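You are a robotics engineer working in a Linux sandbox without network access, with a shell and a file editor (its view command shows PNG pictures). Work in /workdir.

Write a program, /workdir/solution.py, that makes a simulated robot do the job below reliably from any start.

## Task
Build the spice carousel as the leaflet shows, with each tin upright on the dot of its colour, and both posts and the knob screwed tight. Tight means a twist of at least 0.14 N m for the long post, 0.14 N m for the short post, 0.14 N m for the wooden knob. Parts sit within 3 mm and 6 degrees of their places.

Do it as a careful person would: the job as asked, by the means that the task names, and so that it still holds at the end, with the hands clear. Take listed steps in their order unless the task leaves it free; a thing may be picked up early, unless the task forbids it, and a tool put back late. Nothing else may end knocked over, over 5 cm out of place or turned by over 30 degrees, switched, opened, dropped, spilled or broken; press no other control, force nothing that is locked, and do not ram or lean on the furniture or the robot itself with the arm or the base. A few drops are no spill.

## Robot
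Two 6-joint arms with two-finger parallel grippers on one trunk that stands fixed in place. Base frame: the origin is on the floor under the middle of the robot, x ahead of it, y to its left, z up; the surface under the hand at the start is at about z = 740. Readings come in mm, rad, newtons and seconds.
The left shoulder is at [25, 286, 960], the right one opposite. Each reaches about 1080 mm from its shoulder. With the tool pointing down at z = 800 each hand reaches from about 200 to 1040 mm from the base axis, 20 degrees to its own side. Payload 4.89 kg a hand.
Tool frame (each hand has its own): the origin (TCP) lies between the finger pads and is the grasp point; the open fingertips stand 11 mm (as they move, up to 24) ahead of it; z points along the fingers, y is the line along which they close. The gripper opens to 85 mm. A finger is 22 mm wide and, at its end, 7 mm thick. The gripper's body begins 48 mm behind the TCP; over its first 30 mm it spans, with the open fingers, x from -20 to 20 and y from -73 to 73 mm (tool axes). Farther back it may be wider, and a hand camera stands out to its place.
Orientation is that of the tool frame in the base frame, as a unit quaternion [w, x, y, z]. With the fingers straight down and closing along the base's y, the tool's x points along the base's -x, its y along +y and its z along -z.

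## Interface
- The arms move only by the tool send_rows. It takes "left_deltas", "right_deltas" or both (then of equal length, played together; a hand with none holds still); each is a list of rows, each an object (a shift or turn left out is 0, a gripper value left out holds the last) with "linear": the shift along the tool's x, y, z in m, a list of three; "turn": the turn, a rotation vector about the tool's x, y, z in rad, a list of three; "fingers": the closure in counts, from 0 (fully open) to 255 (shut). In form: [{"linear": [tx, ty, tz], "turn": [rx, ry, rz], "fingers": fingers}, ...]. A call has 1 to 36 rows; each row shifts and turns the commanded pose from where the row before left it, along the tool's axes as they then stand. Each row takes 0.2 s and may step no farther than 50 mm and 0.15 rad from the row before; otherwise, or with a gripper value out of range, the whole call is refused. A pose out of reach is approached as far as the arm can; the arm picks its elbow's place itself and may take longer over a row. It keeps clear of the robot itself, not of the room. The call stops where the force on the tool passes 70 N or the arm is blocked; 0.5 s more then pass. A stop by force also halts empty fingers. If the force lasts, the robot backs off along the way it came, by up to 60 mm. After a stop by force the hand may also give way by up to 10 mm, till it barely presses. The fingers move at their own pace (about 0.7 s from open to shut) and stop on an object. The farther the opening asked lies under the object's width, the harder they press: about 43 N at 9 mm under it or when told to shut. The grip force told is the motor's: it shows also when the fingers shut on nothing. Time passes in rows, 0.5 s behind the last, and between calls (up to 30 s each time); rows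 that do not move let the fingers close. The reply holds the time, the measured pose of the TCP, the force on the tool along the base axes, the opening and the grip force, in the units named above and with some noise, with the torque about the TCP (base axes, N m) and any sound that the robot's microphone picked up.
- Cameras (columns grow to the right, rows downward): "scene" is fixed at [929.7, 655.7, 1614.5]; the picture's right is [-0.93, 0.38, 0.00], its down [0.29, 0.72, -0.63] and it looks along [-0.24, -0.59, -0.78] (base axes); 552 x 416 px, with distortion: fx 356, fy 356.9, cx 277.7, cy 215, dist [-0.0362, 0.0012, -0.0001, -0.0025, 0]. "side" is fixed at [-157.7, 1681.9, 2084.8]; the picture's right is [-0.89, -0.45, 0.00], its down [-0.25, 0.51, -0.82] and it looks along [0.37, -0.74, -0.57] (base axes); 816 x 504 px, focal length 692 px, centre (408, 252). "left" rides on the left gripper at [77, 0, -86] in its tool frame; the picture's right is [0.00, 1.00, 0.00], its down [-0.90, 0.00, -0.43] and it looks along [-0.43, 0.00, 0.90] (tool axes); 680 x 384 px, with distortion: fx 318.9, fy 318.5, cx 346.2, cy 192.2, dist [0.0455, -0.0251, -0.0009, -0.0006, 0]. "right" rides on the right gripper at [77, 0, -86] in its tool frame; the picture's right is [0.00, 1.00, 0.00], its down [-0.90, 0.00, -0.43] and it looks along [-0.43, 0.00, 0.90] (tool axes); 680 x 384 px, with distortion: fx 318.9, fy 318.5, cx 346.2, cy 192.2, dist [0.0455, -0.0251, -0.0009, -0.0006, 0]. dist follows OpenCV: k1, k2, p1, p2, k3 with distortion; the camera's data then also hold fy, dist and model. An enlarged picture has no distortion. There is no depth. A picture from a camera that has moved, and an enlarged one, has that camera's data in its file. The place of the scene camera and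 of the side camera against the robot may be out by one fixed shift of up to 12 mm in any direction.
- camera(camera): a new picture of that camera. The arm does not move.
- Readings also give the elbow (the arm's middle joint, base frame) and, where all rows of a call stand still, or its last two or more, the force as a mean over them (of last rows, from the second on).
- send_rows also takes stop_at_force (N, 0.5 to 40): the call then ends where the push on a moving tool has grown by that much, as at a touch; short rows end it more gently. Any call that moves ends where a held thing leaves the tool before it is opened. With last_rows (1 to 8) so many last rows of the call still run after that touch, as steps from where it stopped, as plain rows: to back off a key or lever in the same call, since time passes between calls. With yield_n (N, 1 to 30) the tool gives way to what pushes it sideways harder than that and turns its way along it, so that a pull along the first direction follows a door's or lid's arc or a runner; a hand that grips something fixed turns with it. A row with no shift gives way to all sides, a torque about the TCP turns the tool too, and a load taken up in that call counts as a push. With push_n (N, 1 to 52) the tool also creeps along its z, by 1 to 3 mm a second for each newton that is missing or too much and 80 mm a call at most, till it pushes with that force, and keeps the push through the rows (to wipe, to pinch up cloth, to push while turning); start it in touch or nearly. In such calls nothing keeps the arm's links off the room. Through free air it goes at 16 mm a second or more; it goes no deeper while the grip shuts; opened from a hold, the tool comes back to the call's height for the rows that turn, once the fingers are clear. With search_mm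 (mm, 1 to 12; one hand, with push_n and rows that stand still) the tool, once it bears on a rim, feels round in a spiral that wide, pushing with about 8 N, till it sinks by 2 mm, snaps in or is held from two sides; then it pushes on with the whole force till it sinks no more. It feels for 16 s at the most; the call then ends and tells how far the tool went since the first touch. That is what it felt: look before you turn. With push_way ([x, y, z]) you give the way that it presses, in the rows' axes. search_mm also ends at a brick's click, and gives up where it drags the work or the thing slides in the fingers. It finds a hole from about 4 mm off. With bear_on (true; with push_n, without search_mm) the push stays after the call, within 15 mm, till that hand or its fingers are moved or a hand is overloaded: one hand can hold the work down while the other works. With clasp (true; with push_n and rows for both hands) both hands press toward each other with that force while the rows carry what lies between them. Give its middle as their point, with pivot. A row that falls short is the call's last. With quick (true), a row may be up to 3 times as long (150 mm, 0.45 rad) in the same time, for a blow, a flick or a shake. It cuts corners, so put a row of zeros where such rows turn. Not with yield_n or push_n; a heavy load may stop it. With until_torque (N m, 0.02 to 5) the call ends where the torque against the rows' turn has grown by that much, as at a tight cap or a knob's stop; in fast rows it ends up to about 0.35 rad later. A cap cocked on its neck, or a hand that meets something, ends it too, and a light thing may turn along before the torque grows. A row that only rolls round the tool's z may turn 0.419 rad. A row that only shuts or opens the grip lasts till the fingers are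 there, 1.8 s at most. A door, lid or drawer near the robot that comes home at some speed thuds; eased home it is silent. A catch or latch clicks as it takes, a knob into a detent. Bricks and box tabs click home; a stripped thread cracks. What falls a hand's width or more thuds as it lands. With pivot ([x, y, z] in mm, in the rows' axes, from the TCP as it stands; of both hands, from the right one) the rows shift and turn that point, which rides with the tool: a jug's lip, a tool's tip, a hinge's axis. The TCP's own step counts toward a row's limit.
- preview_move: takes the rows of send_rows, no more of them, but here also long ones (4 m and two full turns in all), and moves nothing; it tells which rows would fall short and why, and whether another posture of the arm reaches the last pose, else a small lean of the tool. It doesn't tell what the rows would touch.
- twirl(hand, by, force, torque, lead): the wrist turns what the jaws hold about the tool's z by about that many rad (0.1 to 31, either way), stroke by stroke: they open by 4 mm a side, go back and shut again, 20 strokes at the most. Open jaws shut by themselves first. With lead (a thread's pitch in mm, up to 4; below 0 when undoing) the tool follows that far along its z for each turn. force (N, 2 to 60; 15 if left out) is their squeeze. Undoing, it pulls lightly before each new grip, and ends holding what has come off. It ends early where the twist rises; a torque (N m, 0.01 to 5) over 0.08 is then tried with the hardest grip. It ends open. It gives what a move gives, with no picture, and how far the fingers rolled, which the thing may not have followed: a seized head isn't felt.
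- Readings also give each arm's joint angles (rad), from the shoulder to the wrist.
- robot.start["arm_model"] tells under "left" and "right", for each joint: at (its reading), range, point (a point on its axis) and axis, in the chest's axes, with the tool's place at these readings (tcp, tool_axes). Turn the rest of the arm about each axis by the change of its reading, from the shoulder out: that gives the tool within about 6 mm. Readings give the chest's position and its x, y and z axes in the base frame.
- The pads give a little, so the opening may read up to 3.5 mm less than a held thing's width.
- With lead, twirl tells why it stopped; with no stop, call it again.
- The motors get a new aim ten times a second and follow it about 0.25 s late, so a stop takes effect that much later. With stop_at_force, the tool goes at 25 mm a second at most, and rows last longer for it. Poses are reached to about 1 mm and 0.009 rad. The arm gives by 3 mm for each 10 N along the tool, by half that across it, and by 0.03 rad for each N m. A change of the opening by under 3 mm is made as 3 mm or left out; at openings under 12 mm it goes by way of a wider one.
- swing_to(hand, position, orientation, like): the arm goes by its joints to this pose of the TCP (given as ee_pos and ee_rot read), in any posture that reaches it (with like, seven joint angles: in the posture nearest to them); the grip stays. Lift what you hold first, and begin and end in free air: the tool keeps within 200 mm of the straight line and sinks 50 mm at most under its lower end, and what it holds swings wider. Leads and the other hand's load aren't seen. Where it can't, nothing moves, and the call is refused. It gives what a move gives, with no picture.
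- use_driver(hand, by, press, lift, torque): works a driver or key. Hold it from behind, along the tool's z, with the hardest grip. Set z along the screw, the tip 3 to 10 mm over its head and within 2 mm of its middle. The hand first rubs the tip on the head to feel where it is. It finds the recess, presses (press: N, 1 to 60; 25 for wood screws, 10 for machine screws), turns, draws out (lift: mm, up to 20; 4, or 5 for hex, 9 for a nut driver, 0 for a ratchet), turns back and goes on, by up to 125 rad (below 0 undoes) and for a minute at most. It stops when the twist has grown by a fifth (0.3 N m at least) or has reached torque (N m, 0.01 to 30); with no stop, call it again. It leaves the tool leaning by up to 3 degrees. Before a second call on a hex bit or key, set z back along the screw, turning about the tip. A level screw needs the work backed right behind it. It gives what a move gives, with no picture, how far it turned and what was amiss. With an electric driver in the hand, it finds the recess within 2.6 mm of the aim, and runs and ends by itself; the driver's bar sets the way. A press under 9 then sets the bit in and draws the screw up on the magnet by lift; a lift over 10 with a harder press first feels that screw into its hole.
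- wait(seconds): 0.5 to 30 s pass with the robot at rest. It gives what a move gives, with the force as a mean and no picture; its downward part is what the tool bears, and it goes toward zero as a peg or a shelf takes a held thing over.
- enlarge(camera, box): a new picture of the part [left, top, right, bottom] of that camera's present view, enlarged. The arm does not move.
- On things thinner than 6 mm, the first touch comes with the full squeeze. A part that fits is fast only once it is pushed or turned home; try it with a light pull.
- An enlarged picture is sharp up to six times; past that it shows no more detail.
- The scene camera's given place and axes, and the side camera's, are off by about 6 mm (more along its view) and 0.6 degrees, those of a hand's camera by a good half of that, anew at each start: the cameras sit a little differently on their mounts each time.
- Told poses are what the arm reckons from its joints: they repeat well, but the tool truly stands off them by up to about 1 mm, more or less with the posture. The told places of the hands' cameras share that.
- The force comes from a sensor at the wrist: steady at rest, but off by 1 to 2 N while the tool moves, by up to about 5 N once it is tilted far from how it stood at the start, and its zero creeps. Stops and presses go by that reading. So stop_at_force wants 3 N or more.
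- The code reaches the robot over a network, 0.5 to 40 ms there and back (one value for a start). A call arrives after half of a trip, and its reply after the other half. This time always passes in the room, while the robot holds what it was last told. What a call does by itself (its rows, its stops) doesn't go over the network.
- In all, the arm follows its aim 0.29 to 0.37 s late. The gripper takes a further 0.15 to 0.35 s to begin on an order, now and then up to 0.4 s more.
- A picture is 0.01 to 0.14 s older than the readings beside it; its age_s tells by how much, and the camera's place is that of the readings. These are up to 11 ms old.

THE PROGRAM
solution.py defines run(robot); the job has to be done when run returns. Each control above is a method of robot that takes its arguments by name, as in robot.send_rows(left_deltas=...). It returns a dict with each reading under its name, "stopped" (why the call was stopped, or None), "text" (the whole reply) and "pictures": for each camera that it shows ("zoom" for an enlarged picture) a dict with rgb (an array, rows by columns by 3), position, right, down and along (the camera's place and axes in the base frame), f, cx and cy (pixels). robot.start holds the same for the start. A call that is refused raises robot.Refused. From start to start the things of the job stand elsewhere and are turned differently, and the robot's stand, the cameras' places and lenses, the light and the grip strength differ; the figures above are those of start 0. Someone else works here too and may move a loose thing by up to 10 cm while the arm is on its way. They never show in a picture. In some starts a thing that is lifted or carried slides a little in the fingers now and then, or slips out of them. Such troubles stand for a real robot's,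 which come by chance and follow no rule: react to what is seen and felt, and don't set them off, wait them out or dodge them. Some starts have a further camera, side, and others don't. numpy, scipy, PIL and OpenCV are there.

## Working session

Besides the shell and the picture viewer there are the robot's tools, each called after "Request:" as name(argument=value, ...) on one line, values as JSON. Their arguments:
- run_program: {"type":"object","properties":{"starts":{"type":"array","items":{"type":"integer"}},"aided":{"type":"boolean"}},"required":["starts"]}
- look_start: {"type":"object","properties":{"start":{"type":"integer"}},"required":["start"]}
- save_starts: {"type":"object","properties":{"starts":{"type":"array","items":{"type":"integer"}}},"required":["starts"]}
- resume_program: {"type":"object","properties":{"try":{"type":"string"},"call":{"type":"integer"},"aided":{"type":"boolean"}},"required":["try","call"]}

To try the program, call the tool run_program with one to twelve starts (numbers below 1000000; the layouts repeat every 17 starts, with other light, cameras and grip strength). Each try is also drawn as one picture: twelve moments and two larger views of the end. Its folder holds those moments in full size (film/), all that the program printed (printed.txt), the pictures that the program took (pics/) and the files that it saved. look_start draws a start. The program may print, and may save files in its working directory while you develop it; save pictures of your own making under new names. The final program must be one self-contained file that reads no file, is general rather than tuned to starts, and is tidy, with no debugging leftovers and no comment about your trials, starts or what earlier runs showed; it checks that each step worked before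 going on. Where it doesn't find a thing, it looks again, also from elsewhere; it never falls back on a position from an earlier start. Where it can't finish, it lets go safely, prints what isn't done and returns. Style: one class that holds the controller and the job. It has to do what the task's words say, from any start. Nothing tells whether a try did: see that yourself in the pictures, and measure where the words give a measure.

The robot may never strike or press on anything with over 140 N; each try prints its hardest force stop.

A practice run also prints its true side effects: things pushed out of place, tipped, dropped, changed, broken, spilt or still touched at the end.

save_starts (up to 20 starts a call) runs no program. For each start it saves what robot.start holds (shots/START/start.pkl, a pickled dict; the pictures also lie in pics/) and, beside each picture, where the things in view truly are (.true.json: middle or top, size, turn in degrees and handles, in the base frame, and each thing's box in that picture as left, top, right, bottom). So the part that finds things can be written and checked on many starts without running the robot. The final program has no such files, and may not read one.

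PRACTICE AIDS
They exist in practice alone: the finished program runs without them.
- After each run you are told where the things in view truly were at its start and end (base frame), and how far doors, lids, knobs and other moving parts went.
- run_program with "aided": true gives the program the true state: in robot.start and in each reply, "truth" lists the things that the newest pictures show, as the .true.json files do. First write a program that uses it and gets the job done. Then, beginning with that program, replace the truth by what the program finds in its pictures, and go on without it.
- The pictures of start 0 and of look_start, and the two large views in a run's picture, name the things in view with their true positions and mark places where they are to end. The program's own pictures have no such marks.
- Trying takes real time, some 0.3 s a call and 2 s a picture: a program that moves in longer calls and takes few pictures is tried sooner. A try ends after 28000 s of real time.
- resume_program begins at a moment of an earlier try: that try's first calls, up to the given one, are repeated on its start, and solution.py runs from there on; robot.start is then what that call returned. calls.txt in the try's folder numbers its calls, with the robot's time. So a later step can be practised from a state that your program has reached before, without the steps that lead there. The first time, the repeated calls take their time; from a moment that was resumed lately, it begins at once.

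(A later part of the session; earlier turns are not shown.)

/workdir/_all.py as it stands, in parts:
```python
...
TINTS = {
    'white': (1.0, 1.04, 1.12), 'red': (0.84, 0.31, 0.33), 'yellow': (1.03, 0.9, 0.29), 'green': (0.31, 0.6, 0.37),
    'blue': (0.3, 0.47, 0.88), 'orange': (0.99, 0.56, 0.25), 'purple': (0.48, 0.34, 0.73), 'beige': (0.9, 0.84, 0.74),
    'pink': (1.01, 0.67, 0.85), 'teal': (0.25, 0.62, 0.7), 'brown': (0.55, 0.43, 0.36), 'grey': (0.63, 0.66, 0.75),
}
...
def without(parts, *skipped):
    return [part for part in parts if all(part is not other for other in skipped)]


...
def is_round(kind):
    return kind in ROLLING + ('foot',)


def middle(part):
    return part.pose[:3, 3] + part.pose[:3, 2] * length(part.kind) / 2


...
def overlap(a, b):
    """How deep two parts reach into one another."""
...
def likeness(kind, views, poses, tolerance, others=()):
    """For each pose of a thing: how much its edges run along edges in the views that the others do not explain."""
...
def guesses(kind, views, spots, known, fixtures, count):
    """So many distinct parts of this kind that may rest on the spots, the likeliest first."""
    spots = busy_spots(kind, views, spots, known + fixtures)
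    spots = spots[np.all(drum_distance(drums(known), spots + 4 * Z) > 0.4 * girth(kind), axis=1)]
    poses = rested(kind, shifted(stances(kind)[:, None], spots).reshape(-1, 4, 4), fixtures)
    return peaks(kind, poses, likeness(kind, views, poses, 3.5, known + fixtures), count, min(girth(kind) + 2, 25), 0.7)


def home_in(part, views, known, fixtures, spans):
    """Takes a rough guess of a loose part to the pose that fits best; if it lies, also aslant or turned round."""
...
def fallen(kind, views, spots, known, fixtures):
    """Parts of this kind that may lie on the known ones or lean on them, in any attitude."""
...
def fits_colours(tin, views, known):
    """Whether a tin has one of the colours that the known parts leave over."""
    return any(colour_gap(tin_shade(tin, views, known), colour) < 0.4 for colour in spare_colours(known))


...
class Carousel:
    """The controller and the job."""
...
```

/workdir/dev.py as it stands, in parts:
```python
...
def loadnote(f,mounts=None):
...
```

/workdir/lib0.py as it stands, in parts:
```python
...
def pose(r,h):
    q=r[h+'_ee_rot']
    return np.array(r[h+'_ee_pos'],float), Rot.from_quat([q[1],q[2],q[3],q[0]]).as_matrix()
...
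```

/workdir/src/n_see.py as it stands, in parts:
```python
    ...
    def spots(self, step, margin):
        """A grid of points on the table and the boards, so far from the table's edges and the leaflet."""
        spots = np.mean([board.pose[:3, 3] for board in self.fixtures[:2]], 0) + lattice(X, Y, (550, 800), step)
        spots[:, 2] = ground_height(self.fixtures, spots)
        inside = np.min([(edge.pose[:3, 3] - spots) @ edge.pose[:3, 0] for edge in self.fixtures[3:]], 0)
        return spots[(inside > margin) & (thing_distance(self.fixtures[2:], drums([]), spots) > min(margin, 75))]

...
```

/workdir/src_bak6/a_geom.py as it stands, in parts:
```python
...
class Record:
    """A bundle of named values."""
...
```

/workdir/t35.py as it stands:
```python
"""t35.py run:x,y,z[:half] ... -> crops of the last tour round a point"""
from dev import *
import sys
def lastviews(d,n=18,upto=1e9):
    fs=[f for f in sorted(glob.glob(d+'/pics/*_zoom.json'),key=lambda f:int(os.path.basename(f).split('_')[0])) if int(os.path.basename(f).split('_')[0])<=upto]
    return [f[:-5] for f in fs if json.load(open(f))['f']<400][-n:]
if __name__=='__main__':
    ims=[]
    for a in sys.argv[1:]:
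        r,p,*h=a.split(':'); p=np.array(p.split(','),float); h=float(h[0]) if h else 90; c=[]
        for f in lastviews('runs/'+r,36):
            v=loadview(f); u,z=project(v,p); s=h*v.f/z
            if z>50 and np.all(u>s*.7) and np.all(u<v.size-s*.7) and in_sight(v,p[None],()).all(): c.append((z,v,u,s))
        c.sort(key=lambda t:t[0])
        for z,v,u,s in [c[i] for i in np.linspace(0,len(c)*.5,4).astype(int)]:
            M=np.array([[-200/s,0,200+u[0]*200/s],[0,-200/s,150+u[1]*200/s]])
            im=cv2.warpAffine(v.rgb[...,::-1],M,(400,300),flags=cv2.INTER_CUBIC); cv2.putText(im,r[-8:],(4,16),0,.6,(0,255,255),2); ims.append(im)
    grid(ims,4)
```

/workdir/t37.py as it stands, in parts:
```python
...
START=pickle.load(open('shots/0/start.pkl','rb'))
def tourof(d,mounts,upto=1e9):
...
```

```bash
cd /workdir && cat src/a_geom.py src/b_vision.py
```

```text
"""Builds the spice carousel: finds the parts with the hand cameras, sets them upright, fits and screws them."""
from contextlib import suppress
from functools import lru_cache
from itertools import permutations, product
from types import SimpleNamespace as Record

import cv2
import numpy as np
from scipy.optimize import linear_sum_assignment
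from scipy.spatial.transform import Rotation

# Raised where a step does not work out, with the reason and any parts that have to be looked for anew.
Trouble = RuntimeError

# Lengths are in mm and angles in rad. A part's frame lies in the middle of its underside, z pointing to its top.
X, Y, Z = np.eye(3)
DOWN = np.diag([-1.0, 1.0, -1.0])

# drums: (from z, to z, radius) of the cylinders that make up a part; rims: (radius, z) of its visible circles.
SHAPES = {
    'tin': Record(drums=[(0, 7, 21.9), (7, 56, 21.5), (56, 70, 21.9)], rims=[(21.9, 69.5), (21.9, 2.2)]),
    'ring': Record(drums=[(0, 12, 22)], rims=[(21.9, 11.7), (21.9, 0.4), (6.4, 10.5), (6.4, 1.5)]),
    'foot': Record(drums=[(0, 12, 80), (12, 18, 66), (18, 57, 6), (57, 69, 3.9)], rims=[(80, 12), (3.2, 69)]),
    'long post': Record(drums=[(0, 80, 12), (80, 119, 6), (119, 131, 3.9)],
                        rims=[(11.7, 0.3), (4.6, 0), (12, 15), (11.9, 79.8), (3.2, 131)]),
    'short post': Record(drums=[(0, 60, 12), (60, 72, 3.9)],
                         rims=[(11.7, 0.3), (4.6, 0), (12, 15), (11.9, 59.6), (3.2, 71.5)]),
    'knob': Record(drums=[(0, 15, 12), (15, 33, 18.6)], rims=[(11.6, 0.2), (4.6, 0), (18.3, 15.3), (18.2, 32.7)]),
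    'large carrier': Record(drums=[(0, 4, 103.2), (4, 26, 15)], rims=[(103.2, 3.4), (15, 25.3), (6.35, 26)],
                            pitch=75.2, colours=('white', 'red', 'yellow', 'green', 'blue', 'orange', 'purple')),
    'small carrier': Record(drums=[(0, 4, 83.2), (4, 26, 15)], rims=[(83.2, 3.4), (15, 25.3), (6.35, 26)],
                            pitch=55.2, colours=('beige', 'pink', 'teal', 'brown', 'grey')),
    'carrier board': Record(drums=[], rims=[], size=(328, 338)),
    'tin board': Record(drums=[], rims=[], size=(298, 298)),
    'fingers': Record(drums=[], rims=[], size=(22, 85)),
    'table edge': Record(drums=[], rims=[], size=(0, 600)),
    'leaflet': Record(drums=[], rims=[], size=(306, 422)),
}
# The tins' colours against the table's.
TINTS = {
    'white': (1.0, 1.04, 1.12), 'red': (0.84, 0.31, 0.33), 'yellow': (1.03, 0.9, 0.29), 'green': (0.31, 0.6, 0.37),
    'blue': (0.3, 0.47, 0.88), 'orange': (0.99, 0.56, 0.25), 'purple': (0.48, 0.34, 0.73), 'beige': (0.9, 0.84, 0.74),
    'pink': (1.01, 0.67, 0.85), 'teal': (0.25, 0.62, 0.7), 'brown': (0.55, 0.43, 0.36), 'grey': (0.63, 0.66, 0.75),
}
# What there is, in the order in which it is looked for.
STOCK = {'large carrier': 1, 'small carrier': 1, 'foot': 1, 'tin': 12, 'ring': 2,
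         'long post': 1, 'knob': 1, 'short post': 1}
# The leaflet's steps: the part, its mate (whose axis it shares or whose dot it stands on) and its height above that.
STEPS = [
    ('ring', 'foot', 18),
    ('large carrier', 'foot', 30),
    ('long post', 'large carrier', 29.4),
    *((colour, 'large carrier', 4) for colour in ('white', 'purple', 'orange', 'blue', 'green', 'yellow', 'red')),
    ('ring', 'large carrier', 109.7),
    ('small carrier', 'large carrier', 121.7),
    ('short post', 'small carrier', 27.8),
    *((colour, 'small carrier', 4) for colour in ('beige', 'grey', 'brown', 'teal', 'pink')),
    ('knob', 'small carrier', 87.5),
]
# How a part is held: its width, the heights on its axis that the fingers may aim at, how far their tips may go past
# that, how far they may lean against the axis as it is fitted, and how far above its seat it first meets something.
HOLDS = {
    'tin': Record(width=43.8, heights=(55, 45, 35), bites=(13, 8), lean=30, entry=17),
    'ring': Record(width=44, heights=(6, 10), bites=(3.5, 1), lean=15, entry=51),
    'large carrier': Record(width=30, heights=(18,), bites=(9, 5), lean=15, entry=39),
    'small carrier': Record(width=30, heights=(18,), bites=(2, 0, -2), lean=15, entry=39),
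    'long post': Record(width=24, heights=(72, 55), bites=(8, 3), lean=0, entry=12),
    'short post': Record(width=24, heights=(45, 35), bites=(10, 6, 3, 0), lean=0, entry=12),
    'knob': Record(width=37.2, heights=(24, 19), bites=(8, 4, 0), lean=0, entry=12),
}
# The screwed parts and the turns that take them home.
SCREWED = {'long post': 3, 'short post': 3, 'knob': 6}
# The thread's pitch, the twist (N m) to tighten to, and the least steady twist that counts as tight.
THREAD = Record(pitch=1.25, aim=0.2, least=0.165)
# The parts that may lie on their side.
ROLLING = ('tin', 'ring', 'long post', 'short post', 'knob')
# A carrier's pocket: the heights of its floor and rim, and the radii of its wall and its dot.
POCKET = Record(floor=4.0, top=20.5, inner=23.5, outer=26.6, dot=18.9)
BOARD_HEIGHT = 9.0
# The pegs on the tin board, in its frame.
PEGS = [(119, aside, BOARD_HEIGHT) for aside in (-100, 0, 100)]
# The way in which the leaflet leans, and how far the wall stands behind its top.
LEAFLET_SLOPE = np.array([0.5, 0.0, 0.866])
WALL_GAP = 36.0
# How far a thing that stands flat on the table may be off, along and about the axes.
FLAT = (9, 9, 0.1, 1e-4, 1e-4, 0.03)
HANDS = ('right', 'left')
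# How far under a part's width the fingers are sent, and how far the wrist may roll either way.
SQUEEZE = 11
ROLL_LIMIT = 2.9
# Views of a board's surroundings: the target (ahead of its middle and inward), azimuth, zenith angle and distance.
TOUR = [(-200, -130, 0, 12, 390), (30, -140, 0, 15, 390), (-40, -60, -75, 28, 340),
        (130, 0, 0, 28, 370), (0, 40, 75, 28, 340), (40, 130, 0, 15, 390),
        (110, 280, 10, 30, 400), (-110, 280, 40, 22, 380), (-200, 100, 0, 12, 390)]


# Geometry

def without(parts, *skipped):
    return [part for part in parts if all(part is not other for other in skipped)]


def unit(v):
    return v / np.maximum(np.linalg.norm(v, axis=-1, keepdims=True), 1e-9)


def turn(vector):
    return Rotation.from_rotvec(vector).as_matrix()


def rotvec(matrix):
    return Rotation.from_matrix(matrix).as_rotvec()


def swing(a, b):
    """The shortest rotation that takes direction a to direction b."""
    normal = np.cross(a, b)
    if np.linalg.norm(normal) < 1e-9:
        normal = np.cross(a, X if abs(a[0]) < 0.9 else Y)
    return turn(unit(normal) * angle(a, b))


def angle(a, b):
    return np.arctan2(np.linalg.norm(np.cross(a, b), axis=-1), np.sum(a * b, axis=-1))


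def bearing(v):
    return np.arctan2(v[1], v[0])


def frame(rot, pos):
    """4 x 4 poses from rotations and positions; both may be stacks."""
    rot, pos = np.asarray(rot, float), np.asarray(pos, float)
    pose = np.zeros(np.broadcast_shapes(rot.shape[:-2], pos.shape[:-1]) + (4, 4))
    pose[..., :3, :3], pose[..., :3, 3], pose[..., 3, 3] = rot, pos, 1
    return pose


def shifted(pose, by):
    return frame(pose[..., :3, :3], pose[..., :3, 3] + by)


def apply(pose, points):
    return np.asarray(points, float) @ np.swapaxes(pose[..., :3, :3], -1, -2) + (
        pose[..., None, :3, 3] if np.ndim(points) > 1 else pose[..., :3, 3])


# The parts' shapes

def length(kind):
    return max((drum[1] for drum in SHAPES[kind].drums), default=0.0)


def girth(kind):
    return max(drum[2] for drum in SHAPES[kind].drums)


def thread_length(kind):
    return THREAD.pitch * SCREWED.get(kind, 0)


def is_round(kind):
    return kind in ROLLING + ('foot',)


def middle(part):
    return part.pose[:3, 3] + part.pose[:3, 2] * length(part.kind) / 2


def pockets(kind):
    """The middles of a carrier's dots in its own frame."""
    shape = SHAPES[kind]
    count = len(getattr(shape, 'colours', ()))
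    return np.array([[shape.pitch * np.cos(a), shape.pitch * np.sin(a), POCKET.floor]
                     for a in np.arange(count) * 2 * np.pi / max(count, 1)]).reshape(-1, 3)


def drums(parts):
    """The cylinders of these parts as rows of base, axis, length and radius."""
    rows = []
    for part in parts:
        base, axis = part.pose[:3, 3], part.pose[:3, 2]
        rows += [[*(base + low * axis), *axis, high - low, radius] for low, high, radius in SHAPES[part.kind].drums]
        rows += [[*at, *axis, POCKET.top - POCKET.floor, POCKET.outer] for at in apply(part.pose, pockets(part.kind))]
    return np.array(rows, float).reshape(-1, 8)


def drums_hide(rows, points, eye, slack=0.6):
    """Which points lie behind one of the cylinders, seen from the eye."""
    start, ray = points[:, None] - rows[:, :3], (eye - points)[:, None]
    along, rise = np.sum(start * rows[:, 3:6], -1), np.sum(ray * rows[:, 3:6], -1) + 1e-9
    a = np.sum(ray * ray, -1) - rise ** 2 + 1e-9
    b = np.sum(start * ray, -1) - along * rise
    root = np.sqrt(np.maximum(b * b - a * (np.sum(start * start, -1) - along ** 2 - (rows[:, 7] - slack) ** 2), 0))
    ends = (slack - along) / rise, (rows[:, 6] - slack - along) / rise
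    enter = np.maximum(np.maximum((-b - root) / a, np.minimum(*ends)), 0)
    leave = np.minimum(np.minimum((-b + root) / a, np.maximum(*ends)), 1)
    return np.any(leave > enter, axis=1)


def box_hides(pose, low, high, points, eye):
    """Which points lie behind a box that spans low to high in the given frame."""
    start, end = apply(np.linalg.inv(pose), points), apply(np.linalg.inv(pose), eye)
    ends = (low - start) / (end - start + 1e-9), (high - start) / (end - start + 1e-9)
    return np.minimum(np.maximum(*ends).min(1), 1) > np.maximum(np.minimum(*ends).max(1), 0)


def fingertip(width):
    """How far the fingertips stand ahead of the TCP at this opening."""
    return np.sqrt(57.5 ** 2 - (width / 2 - 5.7) ** 2) - 33


def finger_boxes(width):
    """Boxes (low, high) in the tool frame round the fingers and their links."""
    tip, half = fingertip(width), width / 2
    boxes = []
    for side in (-1, 1):
        for reach, thick, near, far in ((12.5, 14, -1.5, 38), (16, 36, 36, 110)):
            ys = sorted((side * (half - 0.5), side * (half + thick)))
            boxes.append((np.array([-reach, ys[0], tip - far]), np.array([reach, ys[1], tip - near])))
    return boxes


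def circle(centre, radius, count):
    a = (np.arange(count) + 0.5) * 2 * np.pi / count
    out = np.stack([np.cos(a), np.sin(a), 0 * a], 1)
    return centre + radius * out, out[:, [1, 0, 2]] * [-1, 1, 0]


def line(start, end, step):
    start, end = np.asarray(start, float), np.asarray(end, float)
    count = max(int(np.linalg.norm(end - start) / step), 1)
    return start + (np.arange(count)[:, None] + 0.5) / count * (end - start), np.tile(unit(end - start), (count, 1))


def straight_edges(kind, step, eye=Z):
    """The straight edges of a thing as points and tangents; of a board, those that bound it as seen from the eye."""
    if not hasattr(SHAPES[kind], 'size'):
        return []
    deep, wide = SHAPES[kind].size
    if kind == 'table edge':
        return [line(-wide / 2 * Y, wide / 2 * Y, step)]
    if kind == 'fingers':
        x, tip = deep / 2, fingertip(wide)
        chains = [[(x, y * 1.14, tip), (x, y, tip), (-x, y, tip), (-x, y, tip - 30)] for y in (-wide / 2, wide / 2)]
        return [line(chain[i], chain[i + 1], 1.5) for chain in chains for i in range(3)]
    if kind == 'leaflet':
        rungs = np.outer((4, 11.5, 99, 187.5, 275, deep), LEAFLET_SLOPE)
        rails = np.outer((-wide / 2, -202, -101, 0, 101, 202, wide / 2), Y)
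        return ([line(at - 202 * Y, at + 202 * Y, step) for at in rungs]
                + [line(at, at + 275 * LEAFLET_SLOPE, step) for at in rails])
    sides = [(sign * out, half) for out, half in permutations((deep / 2 * X, wide / 2 * Y)) for sign in (1, -1)]
    sides = [(out + BOARD_HEIGHT * Z * (eye @ out < out @ out), half) for out, half in sides]
    return [line(out - half, out + half, step) for out, half in sides]


def outline(part, eye):
    """Points and tangents of a part's edges as seen from the eye, with the points at which to test their view."""
    shape, near = SHAPES[part.kind], apply(np.linalg.inv(part.pose), eye)
    pieces = [circle(z * Z, radius, int(np.clip(2 * radius, 10, 60))) for radius, z in shape.rims]
    pieces += straight_edges(part.kind, 12, near)
    away, toward = np.hypot(*near[:2]), unit(near * [1, 1, 0])
    for low, high, radius in shape.drums:
        if away > 1.5 * radius and (high - low) * away / np.linalg.norm(near) > 3:
            for side in (-1, 1):
                out = radius / away * toward + side * np.sqrt(1 - (radius / away) ** 2) * np.cross(Z, toward)
                pieces.append(line(radius * out + low * Z, radius * out + high * Z, 3))
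    pieces = [(points, tangents, points) for points, tangents in pieces]
    if part.kind == 'ring':
        for index, lift in ((2, 1.5), (3, -1.5)):
            pieces[index] = (*pieces[index][:2], pieces[index][0] + lift * Z)
    for centre in pockets(part.kind):
        points, tangents = circle(centre, POCKET.dot, 32)
        mouth = points + (near - points) * (POCKET.top - POCKET.floor) / (near[2] - POCKET.floor)
        seen = np.linalg.norm((mouth - centre)[:, :2], axis=1) < POCKET.inner - 1.5
        pieces.append((points[seen], tangents[seen], mouth[seen]))
    points, tangents, probes = (np.concatenate(column) for column in zip(*pieces))
    return apply(part.pose, points), tangents @ part.pose[:3, :3].T, apply(part.pose, probes)


def drum_distance(rows, points):
    """The distance of each point from each cylinder, below zero inside it."""
    along = points @ rows[:, 3:6].T - np.sum(rows[:, :3] * rows[:, 3:6], 1)
    square = np.sum(points * points, -1)[..., None] - 2 * points @ rows[:, :3].T + np.sum(rows[:, :3] ** 2, 1)
    radial = np.sqrt(np.maximum(square - along ** 2, 0)) - rows[:, 7]
    axial = np.maximum(-along, along - rows[:, 6])
    return np.hypot(np.maximum(radial, 0), np.maximum(axial, 0)) + np.minimum(np.maximum(radial, axial), 0)


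def spheres(part):
    """Spheres (rows of middle and radius) in a part's own frame that trace its surface."""
    rows = []
    for low, high, radius in SHAPES[part.kind].drums:
        ball = min(radius, (high - low) / 2, 6)
        for z in np.linspace(low + ball, high - ball, int((high - low) / 12) + 1):
            ring = circle(z * Z, radius - ball, int(np.clip((radius - ball) / 1.5, 1, 36)))[0]
            rows.append(np.column_stack([ring, np.full(len(ring), ball)]))
    rows += [[[*(at + 8 * Z), 8]] for centre in pockets(part.kind) for at in circle(centre, POCKET.outer - 8, 6)[0]]
    return np.concatenate(rows)


def overlap(a, b):
    """How deep two parts reach into one another."""
    if np.linalg.norm(middle(a) - middle(b)) > sum(girth(p.kind) + length(p.kind) / 2 for p in (a, b)):
        return -np.inf
    depths = []
    for one, other in ((a, b), (b, a)):
        balls = spheres(one)
        depths.append(np.max(balls[:, 3:] - drum_distance(drums([other]), apply(one.pose, balls[:, :3]))))
    return max(depths)


# Fitting shapes to pictures

def make_view(picture, tool, width, mount):
    """A picture with its camera; mount is the camera's correction (shift and turn), shared by all views of a hand."""
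    axes = np.column_stack([picture['right'], picture['down'], picture['along']])
    rgb = np.array(picture['rgb'], np.uint8)
    smooth = cv2.GaussianBlur(np.sqrt(rgb.astype(np.float32) + 12) * 22, (0, 0), 1.0)
    du, dv = (cv2.Sobel(smooth, cv2.CV_32F, *order, ksize=3, scale=1 / 8) for order in ((1, 0), (0, 1)))
    noise = max(0.35, float(np.percentile(np.sqrt(np.sum(du * du + dv * dv, 2)), 35)))
    uu, vv, uv = (np.sum(a * b, 2) for a, b in ((du, du), (dv, dv), (du, dv)))
    shading = np.sqrt(sum(np.sum(cv2.GaussianBlur(slope, (0, 0), 3) ** 2, 2) for slope in (du, dv)))
    sharp = np.maximum(np.sqrt(uu + vv) - shading - noise / 2, 0) ** 2
    sharp /= cv2.dilate(sharp, np.ones((3, 3))) + (noise + 0.6) ** 2
    grain = np.dstack([vv - uu, -2 * uv]) * (sharp / (uu + vv + 1e-6))[..., None]
    pixels = rgb[::4, ::4].reshape(-1, 3)
    low, high = np.percentile(pixels.min(1), (70, 92))
    white = pixels[(pixels.min(1) >= low) & (pixels.min(1) <= high)].mean(0, np.float32)
    return Record(rgb=rgb, white=white, grain=np.float16(grain), slopes=[np.int16(128 * du), np.int16(128 * dv)],
                  noise=noise, f=picture['f'], centre=np.array([picture['cx'], picture['cy']]) - 0.5,
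                  size=np.array(rgb.shape[1::-1]), tool=tool, width=width, mount=mount,
                  told=frame(Rotation.from_matrix(axes).as_matrix(), picture['position']))


def camera(view):
    return view.told @ frame(turn(view.mount[3:]), view.mount[:3])


def project(view, points):
    """Pixels and depths of points."""
    pose = camera(view)
    local = (points - pose[:3, 3]) @ pose[:3, :3]
    depth = np.maximum(local[..., 2], 1.0)
    return view.centre + view.f * local[..., :2] / depth[..., None], depth


def sample(image, pixels):
    """The image at any array of pixels; zero outside it."""
    count, channels = pixels.size // 2, image.shape[2:]
    sheet = np.zeros((count // 256 + 1, 256, 2), np.float32)
    sheet.reshape(-1, 2)[:count] = pixels.reshape(-1, 2)
    values = cv2.remap(image, sheet, None, cv2.INTER_LINEAR, borderMode=cv2.BORDER_CONSTANT)
    return values.reshape(-1, *channels)[:count].reshape(*pixels.shape[:-1], *channels)


def in_sight(view, points, blockers):
    """Which points lie in the picture and are hidden neither by the fingers nor by the cylinders."""
    pixels, eye = project(view, points)[0], camera(view)[:3, 3]
    seen = np.all((pixels > 3) & (pixels < view.size - 4), axis=1)
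    for low, high in finger_boxes(view.width):
        seen &= ~box_hides(view.tool, low, high, points, eye)
    if len(blockers) and seen.any():
        seen[seen] = ~drums_hide(blockers, points[seen], eye)
    return seen


def edges_of(part, view, others=()):
    """The visible edge points of a part with their pixels, their normals in the picture and their mm per pixel."""
    points, tangents, probes = outline(part, camera(view)[:3, 3])
    seen = in_sight(view, probes, drums([part, *without(others, part)]))
    points, tangents = points[seen], tangents[seen]
    pixels, depth = project(view, points)
    along = unit(project(view, points + 0.1 * tangents)[0] - pixels)
    return Record(points=points, pixels=pixels, normals=along[:, ::-1] * [1, -1], scale=depth / view.f)


def match(view, edges, span):
    """For each edge point the offset (pixels) to the likeliest edge within about span mm, and its strength (0 to 1)."""
    spread = np.maximum(span / edges.scale, 1.2)[:, None]
    reach = int(min(np.ceil(1.6 * spread.max()) + 1, 40))
    steps = np.arange(-reach, reach + 1)
    pixels = edges.pixels[:, None] + steps[:, None] * edges.normals[:, None]
    du, dv = (sample(slope, pixels) / 128 for slope in view.slopes)
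    nu, nv = edges.normals[:, None, :1], edges.normals[:, None, 1:]
    across, along = np.linalg.norm(nu * du + nv * dv, axis=2), np.linalg.norm(nu * dv - nv * du, axis=2)
    before, here, after = across[:, :-2], across[:, 1:-1], across[:, 2:]
    clean = np.maximum(here - 1.5 * along[:, 1:-1] - 0.5 * view.noise, 0) * (here >= before) * (here > after)
    strength = clean / (clean + 2 * view.noise)
    offset = steps[1:-1] + np.clip(0.5 * (before - after) / np.minimum(before - 2 * here + after, -1e-6), -0.5, 0.5)
    best = np.argmax(strength * clean ** 0.25 * np.exp(-0.5 * (offset / spread) ** 2), axis=1)[:, None]
    return np.take_along_axis(offset, best, 1)[:, 0], np.take_along_axis(strength, best, 1)[:, 0]


def fit(parts, views, spans, leeway, axes=np.eye(3), others=(), mount=None, joined=False):
    """Moves the parts till their edges lie on those in the views.

    spans: the search width (mm) of each round; leeway: how far a part may be off along and about the axes;
    mount: a camera correction to be fitted together with them; joined: they move as one body.
    """
    slots = [0 if joined else index for index in range(len(parts))]
    count = 6 * (slots[-1] + 1)
    prior = np.concatenate([np.tile(leeway, count // 6), [5, 5, 7, 0.012, 0.012, 0.012]]) ** -2.0
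    moved = np.zeros(count + 6)
    moved[count:] = 0 if mount is None else mount
    for span in spans:
        blocks, centres = [], [middle(part) for part in parts]
        for slot, part in zip(slots, parts):
            for view in views:
                edges = edges_of(part, view, others)
                if len(edges.points) < 6:
                    continue
                offset, strength = match(view, edges, span)
                eye = camera(view)
                local = (edges.points - eye[:3, 3]) @ eye[:3, :3]
                pull = np.column_stack([edges.normals, -np.sum(edges.normals * local[:, :2], 1) / local[:, 2]])
                world = pull @ eye[:3, :3].T
                rows = np.zeros((len(offset), count + 6))
                lever = np.cross(edges.points - centres[slot], world)
                rows[:, 6 * slot:6 * slot + 6] = np.hstack([world @ axes, lever @ axes])
                if view.mount is mount:
                    rows[:, count:] = -np.hstack([pull, np.cross(local, pull)])
                blur = np.hypot(0.5 * edges.scale, 0.12)
                blocks.append((rows, offset * edges.scale, strength / blur ** 2 / 4, np.maximum(blur, span / 3)))
        if not blocks:
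            return
        rows, miss, weight, width = (np.concatenate(column) for column in zip(*blocks))
        step = np.zeros(count + 6)
        for tighten in (3.0, 1.5, 1.0):
            trust = weight / (1 + ((miss - rows @ step) / (tighten * width)) ** 2) ** 2
            stiffness = rows.T @ (rows * trust[:, None]) + np.diag(prior)
            step = np.linalg.solve(stiffness, rows.T @ (trust * miss) - prior * moved)
        moved += step
        for slot, part in zip(slots, parts):
            shift, twist = step[6 * slot:6 * slot + 6].reshape(2, 3)
            centre, spin = centres[slot], turn(axes @ twist)
            part.pose = frame(spin @ part.pose[:3, :3], centre + axes @ shift + spin @ (part.pose[:3, 3] - centre))
        if mount is not None:
            mount += step[count:]


def agreement(parts, views, others=(), span=0.7):
    """How well (0 to 1) the views bear out the parts' visible edges."""
    scores = [np.zeros(4)]
    for part, view in product(parts, views):
        edges = edges_of(part, view, others)
        if len(edges.points) >= 6:
            offset, strength = match(view, edges, span)
            scores.append(strength * np.exp(-0.5 * (offset / np.maximum(span / edges.scale, 1.0)) ** 2))
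    return float(np.concatenate(scores).mean())


def uncovered(view, things):
    """A mask of the pixels that show neither the fingers nor these things; of a board, only its edges count."""
    hulls = [apply(view.tool, list(product(*zip(low, high)))) for low, high in finger_boxes(view.width)]
    for row in drums(things):
        rim = circle(0, row[7] + 2.5, 20)[0] @ swing(Z, row[3:6]).T + row[:3]
        hulls.append(np.vstack([rim - 2 * row[3:6], rim + (row[6] + 2) * row[3:6]]))
    for thing in things:
        edges = [apply(thing.pose, points) for points, _ in straight_edges(thing.kind, 6)]
        if thing.kind == 'leaflet':
            edges = [np.vstack(edges + [edge * [1, 1, 0] + thing.pose[2, 3] * Z for edge in edges])]
        if thing.kind == 'table edge':
            edges = [apply(thing.pose, lattice(X, Y, (500, 1000), 50) + 497 * X)]
        margins = (3 * X, -3 * X, 3 * Y, -3 * Y, -BOARD_HEIGHT * Z)
        hulls += [np.vstack([edge + margin for margin in margins]) for edge in edges]
    mask = np.ones(view.rgb.shape[:2], np.float32)
    for hull in hulls:
        pixels, depth = project(view, hull)
        if np.any(depth > 10):
            cv2.fillConvexPoly(mask, cv2.convexHull(np.round(pixels[depth > 10]).astype(np.int32)), 0)
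    return mask


@lru_cache(None)
def sketch(kind, polar):
    """A few points and tangents of a thing's edges in its own frame, as seen from so far off its axis toward its x."""
    part = Record(kind=kind, pose=np.eye(4))
    eye = middle(part) + 350 * np.array([np.sin(polar), 0, np.cos(polar)])
    points, tangents, probes = outline(part, eye)
    seen = np.flatnonzero(~drums_hide(drums([part]), probes, eye))
    some = seen[np.linspace(0, len(seen) - 1, 40 if is_round(kind) else 80).astype(int)]
    return points[some].astype(np.float32), tangents[some].astype(np.float32)


def likeness(kind, views, poses, tolerance, others=()):
    """For each pose of a thing: how much its edges run along edges in the views that the others do not explain."""
    total, count = np.zeros(len(poses)), np.full(len(poses), 0.7)
    for view in views:
        local = np.linalg.inv(camera(view)) @ poses
        centres = apply(local, length(kind) / 2 * Z)
        inside = np.all(np.abs(view.centre + view.f * centres[:, :2] / np.maximum(centres[:, 2:], 1) - view.size / 2)
                        < view.size / 2 + (10 if is_round(kind) else 200), axis=1)
        if not inside.any():
            continue
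        free, blur = uncovered(view, others), max(tolerance * view.f / np.median(centres[inside, 2]), 0.7)
        field = cv2.GaussianBlur(view.grain * free[..., None], (0, 0), blur) * np.hypot(blur, 1.2)
        field = np.dstack([field / np.sqrt(np.sum(field * field, 2, keepdims=True) + 0.4), free])
        polars = np.zeros(len(poses))
        if is_round(kind):
            eyes = -np.einsum('nij,ni->nj', local[:, :3, :3], centres)
            local[:, :3, :3] = local[:, :3, :3] @ turn(np.outer(np.arctan2(eyes[:, 1], eyes[:, 0]), Z))
            polars = np.round(angle(eyes, Z) / 0.25) * 0.25
        for polar in np.unique(polars[inside]):
            group = np.flatnonzero(inside & (polars == polar))
            for some in np.array_split(group, len(group) // 4000 + 1):
                rows = local[some, :3].astype(np.float32)
                (x, y, z), (dx, dy, dz) = (np.swapaxes(rows[:, :, :3], 0, 1) @ part.T for part in sketch(kind, polar))
                z = np.maximum(z + rows[:, 2, 3:], 1)
                u, v = (x + rows[:, 0, 3:]) / z, (y + rows[:, 1, 3:]) / z
                du, dv = dx - u * dz, dy - v * dz
                seen = sample(field, np.dstack([u, v]) * np.float32(view.f) + view.centre.astype(np.float32))
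                parallel = seen[..., 0] * (du * du - dv * dv) + seen[..., 1] * 2 * du * dv
                total[some] += np.mean(parallel / (du * du + dv * dv + 0.05), 1)
                count[some] += np.sqrt(seen[..., 2].mean(1))
    return total / count


def search(part, views, poses, tolerance, others=()):
    """Moves a part to the likeliest of these poses."""
    part.pose = poses[np.argmax(likeness(part.kind, views, poses, tolerance, others))]


def variations(part, shifts, turns):
    """The poses of a part under every combination of these shifts and of these turns about its middle."""
    spins, centre = turn(np.reshape(turns, (-1, 3))), middle(part)
    turned = frame(spins @ part.pose[:3, :3], centre + spins @ (part.pose[:3, 3] - centre))
    return shifted(turned[:, None], np.reshape(shifts, (1, -1, 3))).reshape(-1, 4, 4)


def yaws(degrees):
    """Turns about the vertical."""
    return np.outer(np.radians(degrees), Z)


def lattice(first, second, reach, step):
    """Shifts on a grid along two directions; reach gives how far it goes either way along each."""
    a, b = (step * np.arange(-(r // step), r // step + 1) for r in reach)
    return (a[:, None, None] * first + b[None, :, None] * second).reshape(-1, 3)
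```

```bash
cd /workdir && export OMP_NUM_THREADS=1 OPENBLAS_NUM_THREADS=1 && cat > t38.py <<'EOF'
from t37 import *
def dbg(run,name,true,drop=()):
    d='runs/'+run; n=loadnote(sorted(glob.glob(d+'/n*.pkl'))[-1]); c=Carousel(Record(start=START)); c.mounts=n.mounts; c.fixtures=n.fixtures
    views=getattr(n,'tour',None) or tourof(d,n.mounts); kind='tin' if name in TINTS else name
    same=[p for p in n.parts if p.name==name]
    known=[p for p in without(n.parts,*same) if p.name not in drop]
    print(run,name,true,len(views)); print('  known',[(p.name,middle(p).round()) for p in known if np.linalg.norm((middle(p)-true)[:2])<200])
    found = guesses(kind, views, c.spots(6, 3), known, c.fixtures, 5)
    for part in found:
        home_in(part, views, known, c.fixtures, (2.5, 2, 1.5, 1.2))
        part.score += likeness(kind, views, part.pose[None], 1.5, known + c.fixtures)[0]
    more = fallen(kind, views, c.spots(6 if is_round(kind) else 9, 3), known, c.fixtures)
    for tag,l in (('first',found),('more',more)):
        for p in sorted(l,key=lambda p:-p.score)[:4]:
            print('  ',tag,round(p.score,2),middle(p).round(),p.pose[2,2].round(2),'ov',[(o.name,round(overlap(p,o),1)) for o in known if overlap(p,o)>1], kind=='tin' and fits_colours(p,views,known))
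dbg('035_start3','large carrier',(683,381,773))
dbg('035_start15','red',(824,250,811))
EOF
python t38.py
```

```text
035_start3 large carrier (683, 381, 773) 18
  known [('small carrier', array([507., 394., 761.]))]
   first 1.03 [684. 382. 771.] 1.0 ov [('small carrier', np.float64(4.7))] False
   first 0.29 [816. 359. 762.] 1.0 ov [] False
   first 0.26 [643. 447. 760.] 1.0 ov [('small carrier', np.float64(10.4))] False
   first 0.23 [717. 468. 761.] 1.0 ov [] False
   more 1.15 [684. 382. 772.] 0.99 ov [('small carrier', np.float64(4.2))] False
   more 1.15 [684. 382. 772.] 0.99 ov [('small carrier', np.float64(4.2))] False
   more 1.15 [684. 382. 772.] 0.99 ov [('small carrier', np.float64(4.2))] False
   more 1.15 [684. 382. 772.] 0.99 ov [('small carrier', np.float64(4.2))] False
035_start15 red (824, 250, 811) 18
  known [('foot', array([877., 222., 773.])), ('ring', array([877., 222., 763.])), ('large carrier', array([877., 223., 783.])), ('long post', array([877., 223., 865.])), ('white', array([855., 294., 809.])), ('purple', array([919., 285., 808.])), ('orange', array([952., 229., 808.])), ('blue', array([929., 167., 808.])), ('green', array([867., 149., 808.])), ('yellow', array([813., 186., 809.])), ('small carrier', array([748., 431., 763.])), ('teal', array([785.,  59., 783.]))]
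   first 0.41 [935. 654. 770.] 0.05 ov [] False
   first 0.39 [876. 655. 769.] -0.03 ov [] False
   first 0.39 [914. 654. 770.] 0.06 ov [] False
   first 0.38 [873. 655. 769.] -0.03 ov [] False
   more 0.84 [821. 249. 813.] 0.56 ov [('large carrier', np.float64(11.3))] True
   more 0.56 [816. 246. 821.] 0.78 ov [('large carrier', np.float64(9.0))] True
   more 0.54 [818. 253. 823.] 0.82 ov [('large carrier', np.float64(7.3))] True
   more 0.51 [806. 266. 808.] 0.19 ov [('large carrier', np.float64(6.0)), ('white', np.float64(2.0))] True
```

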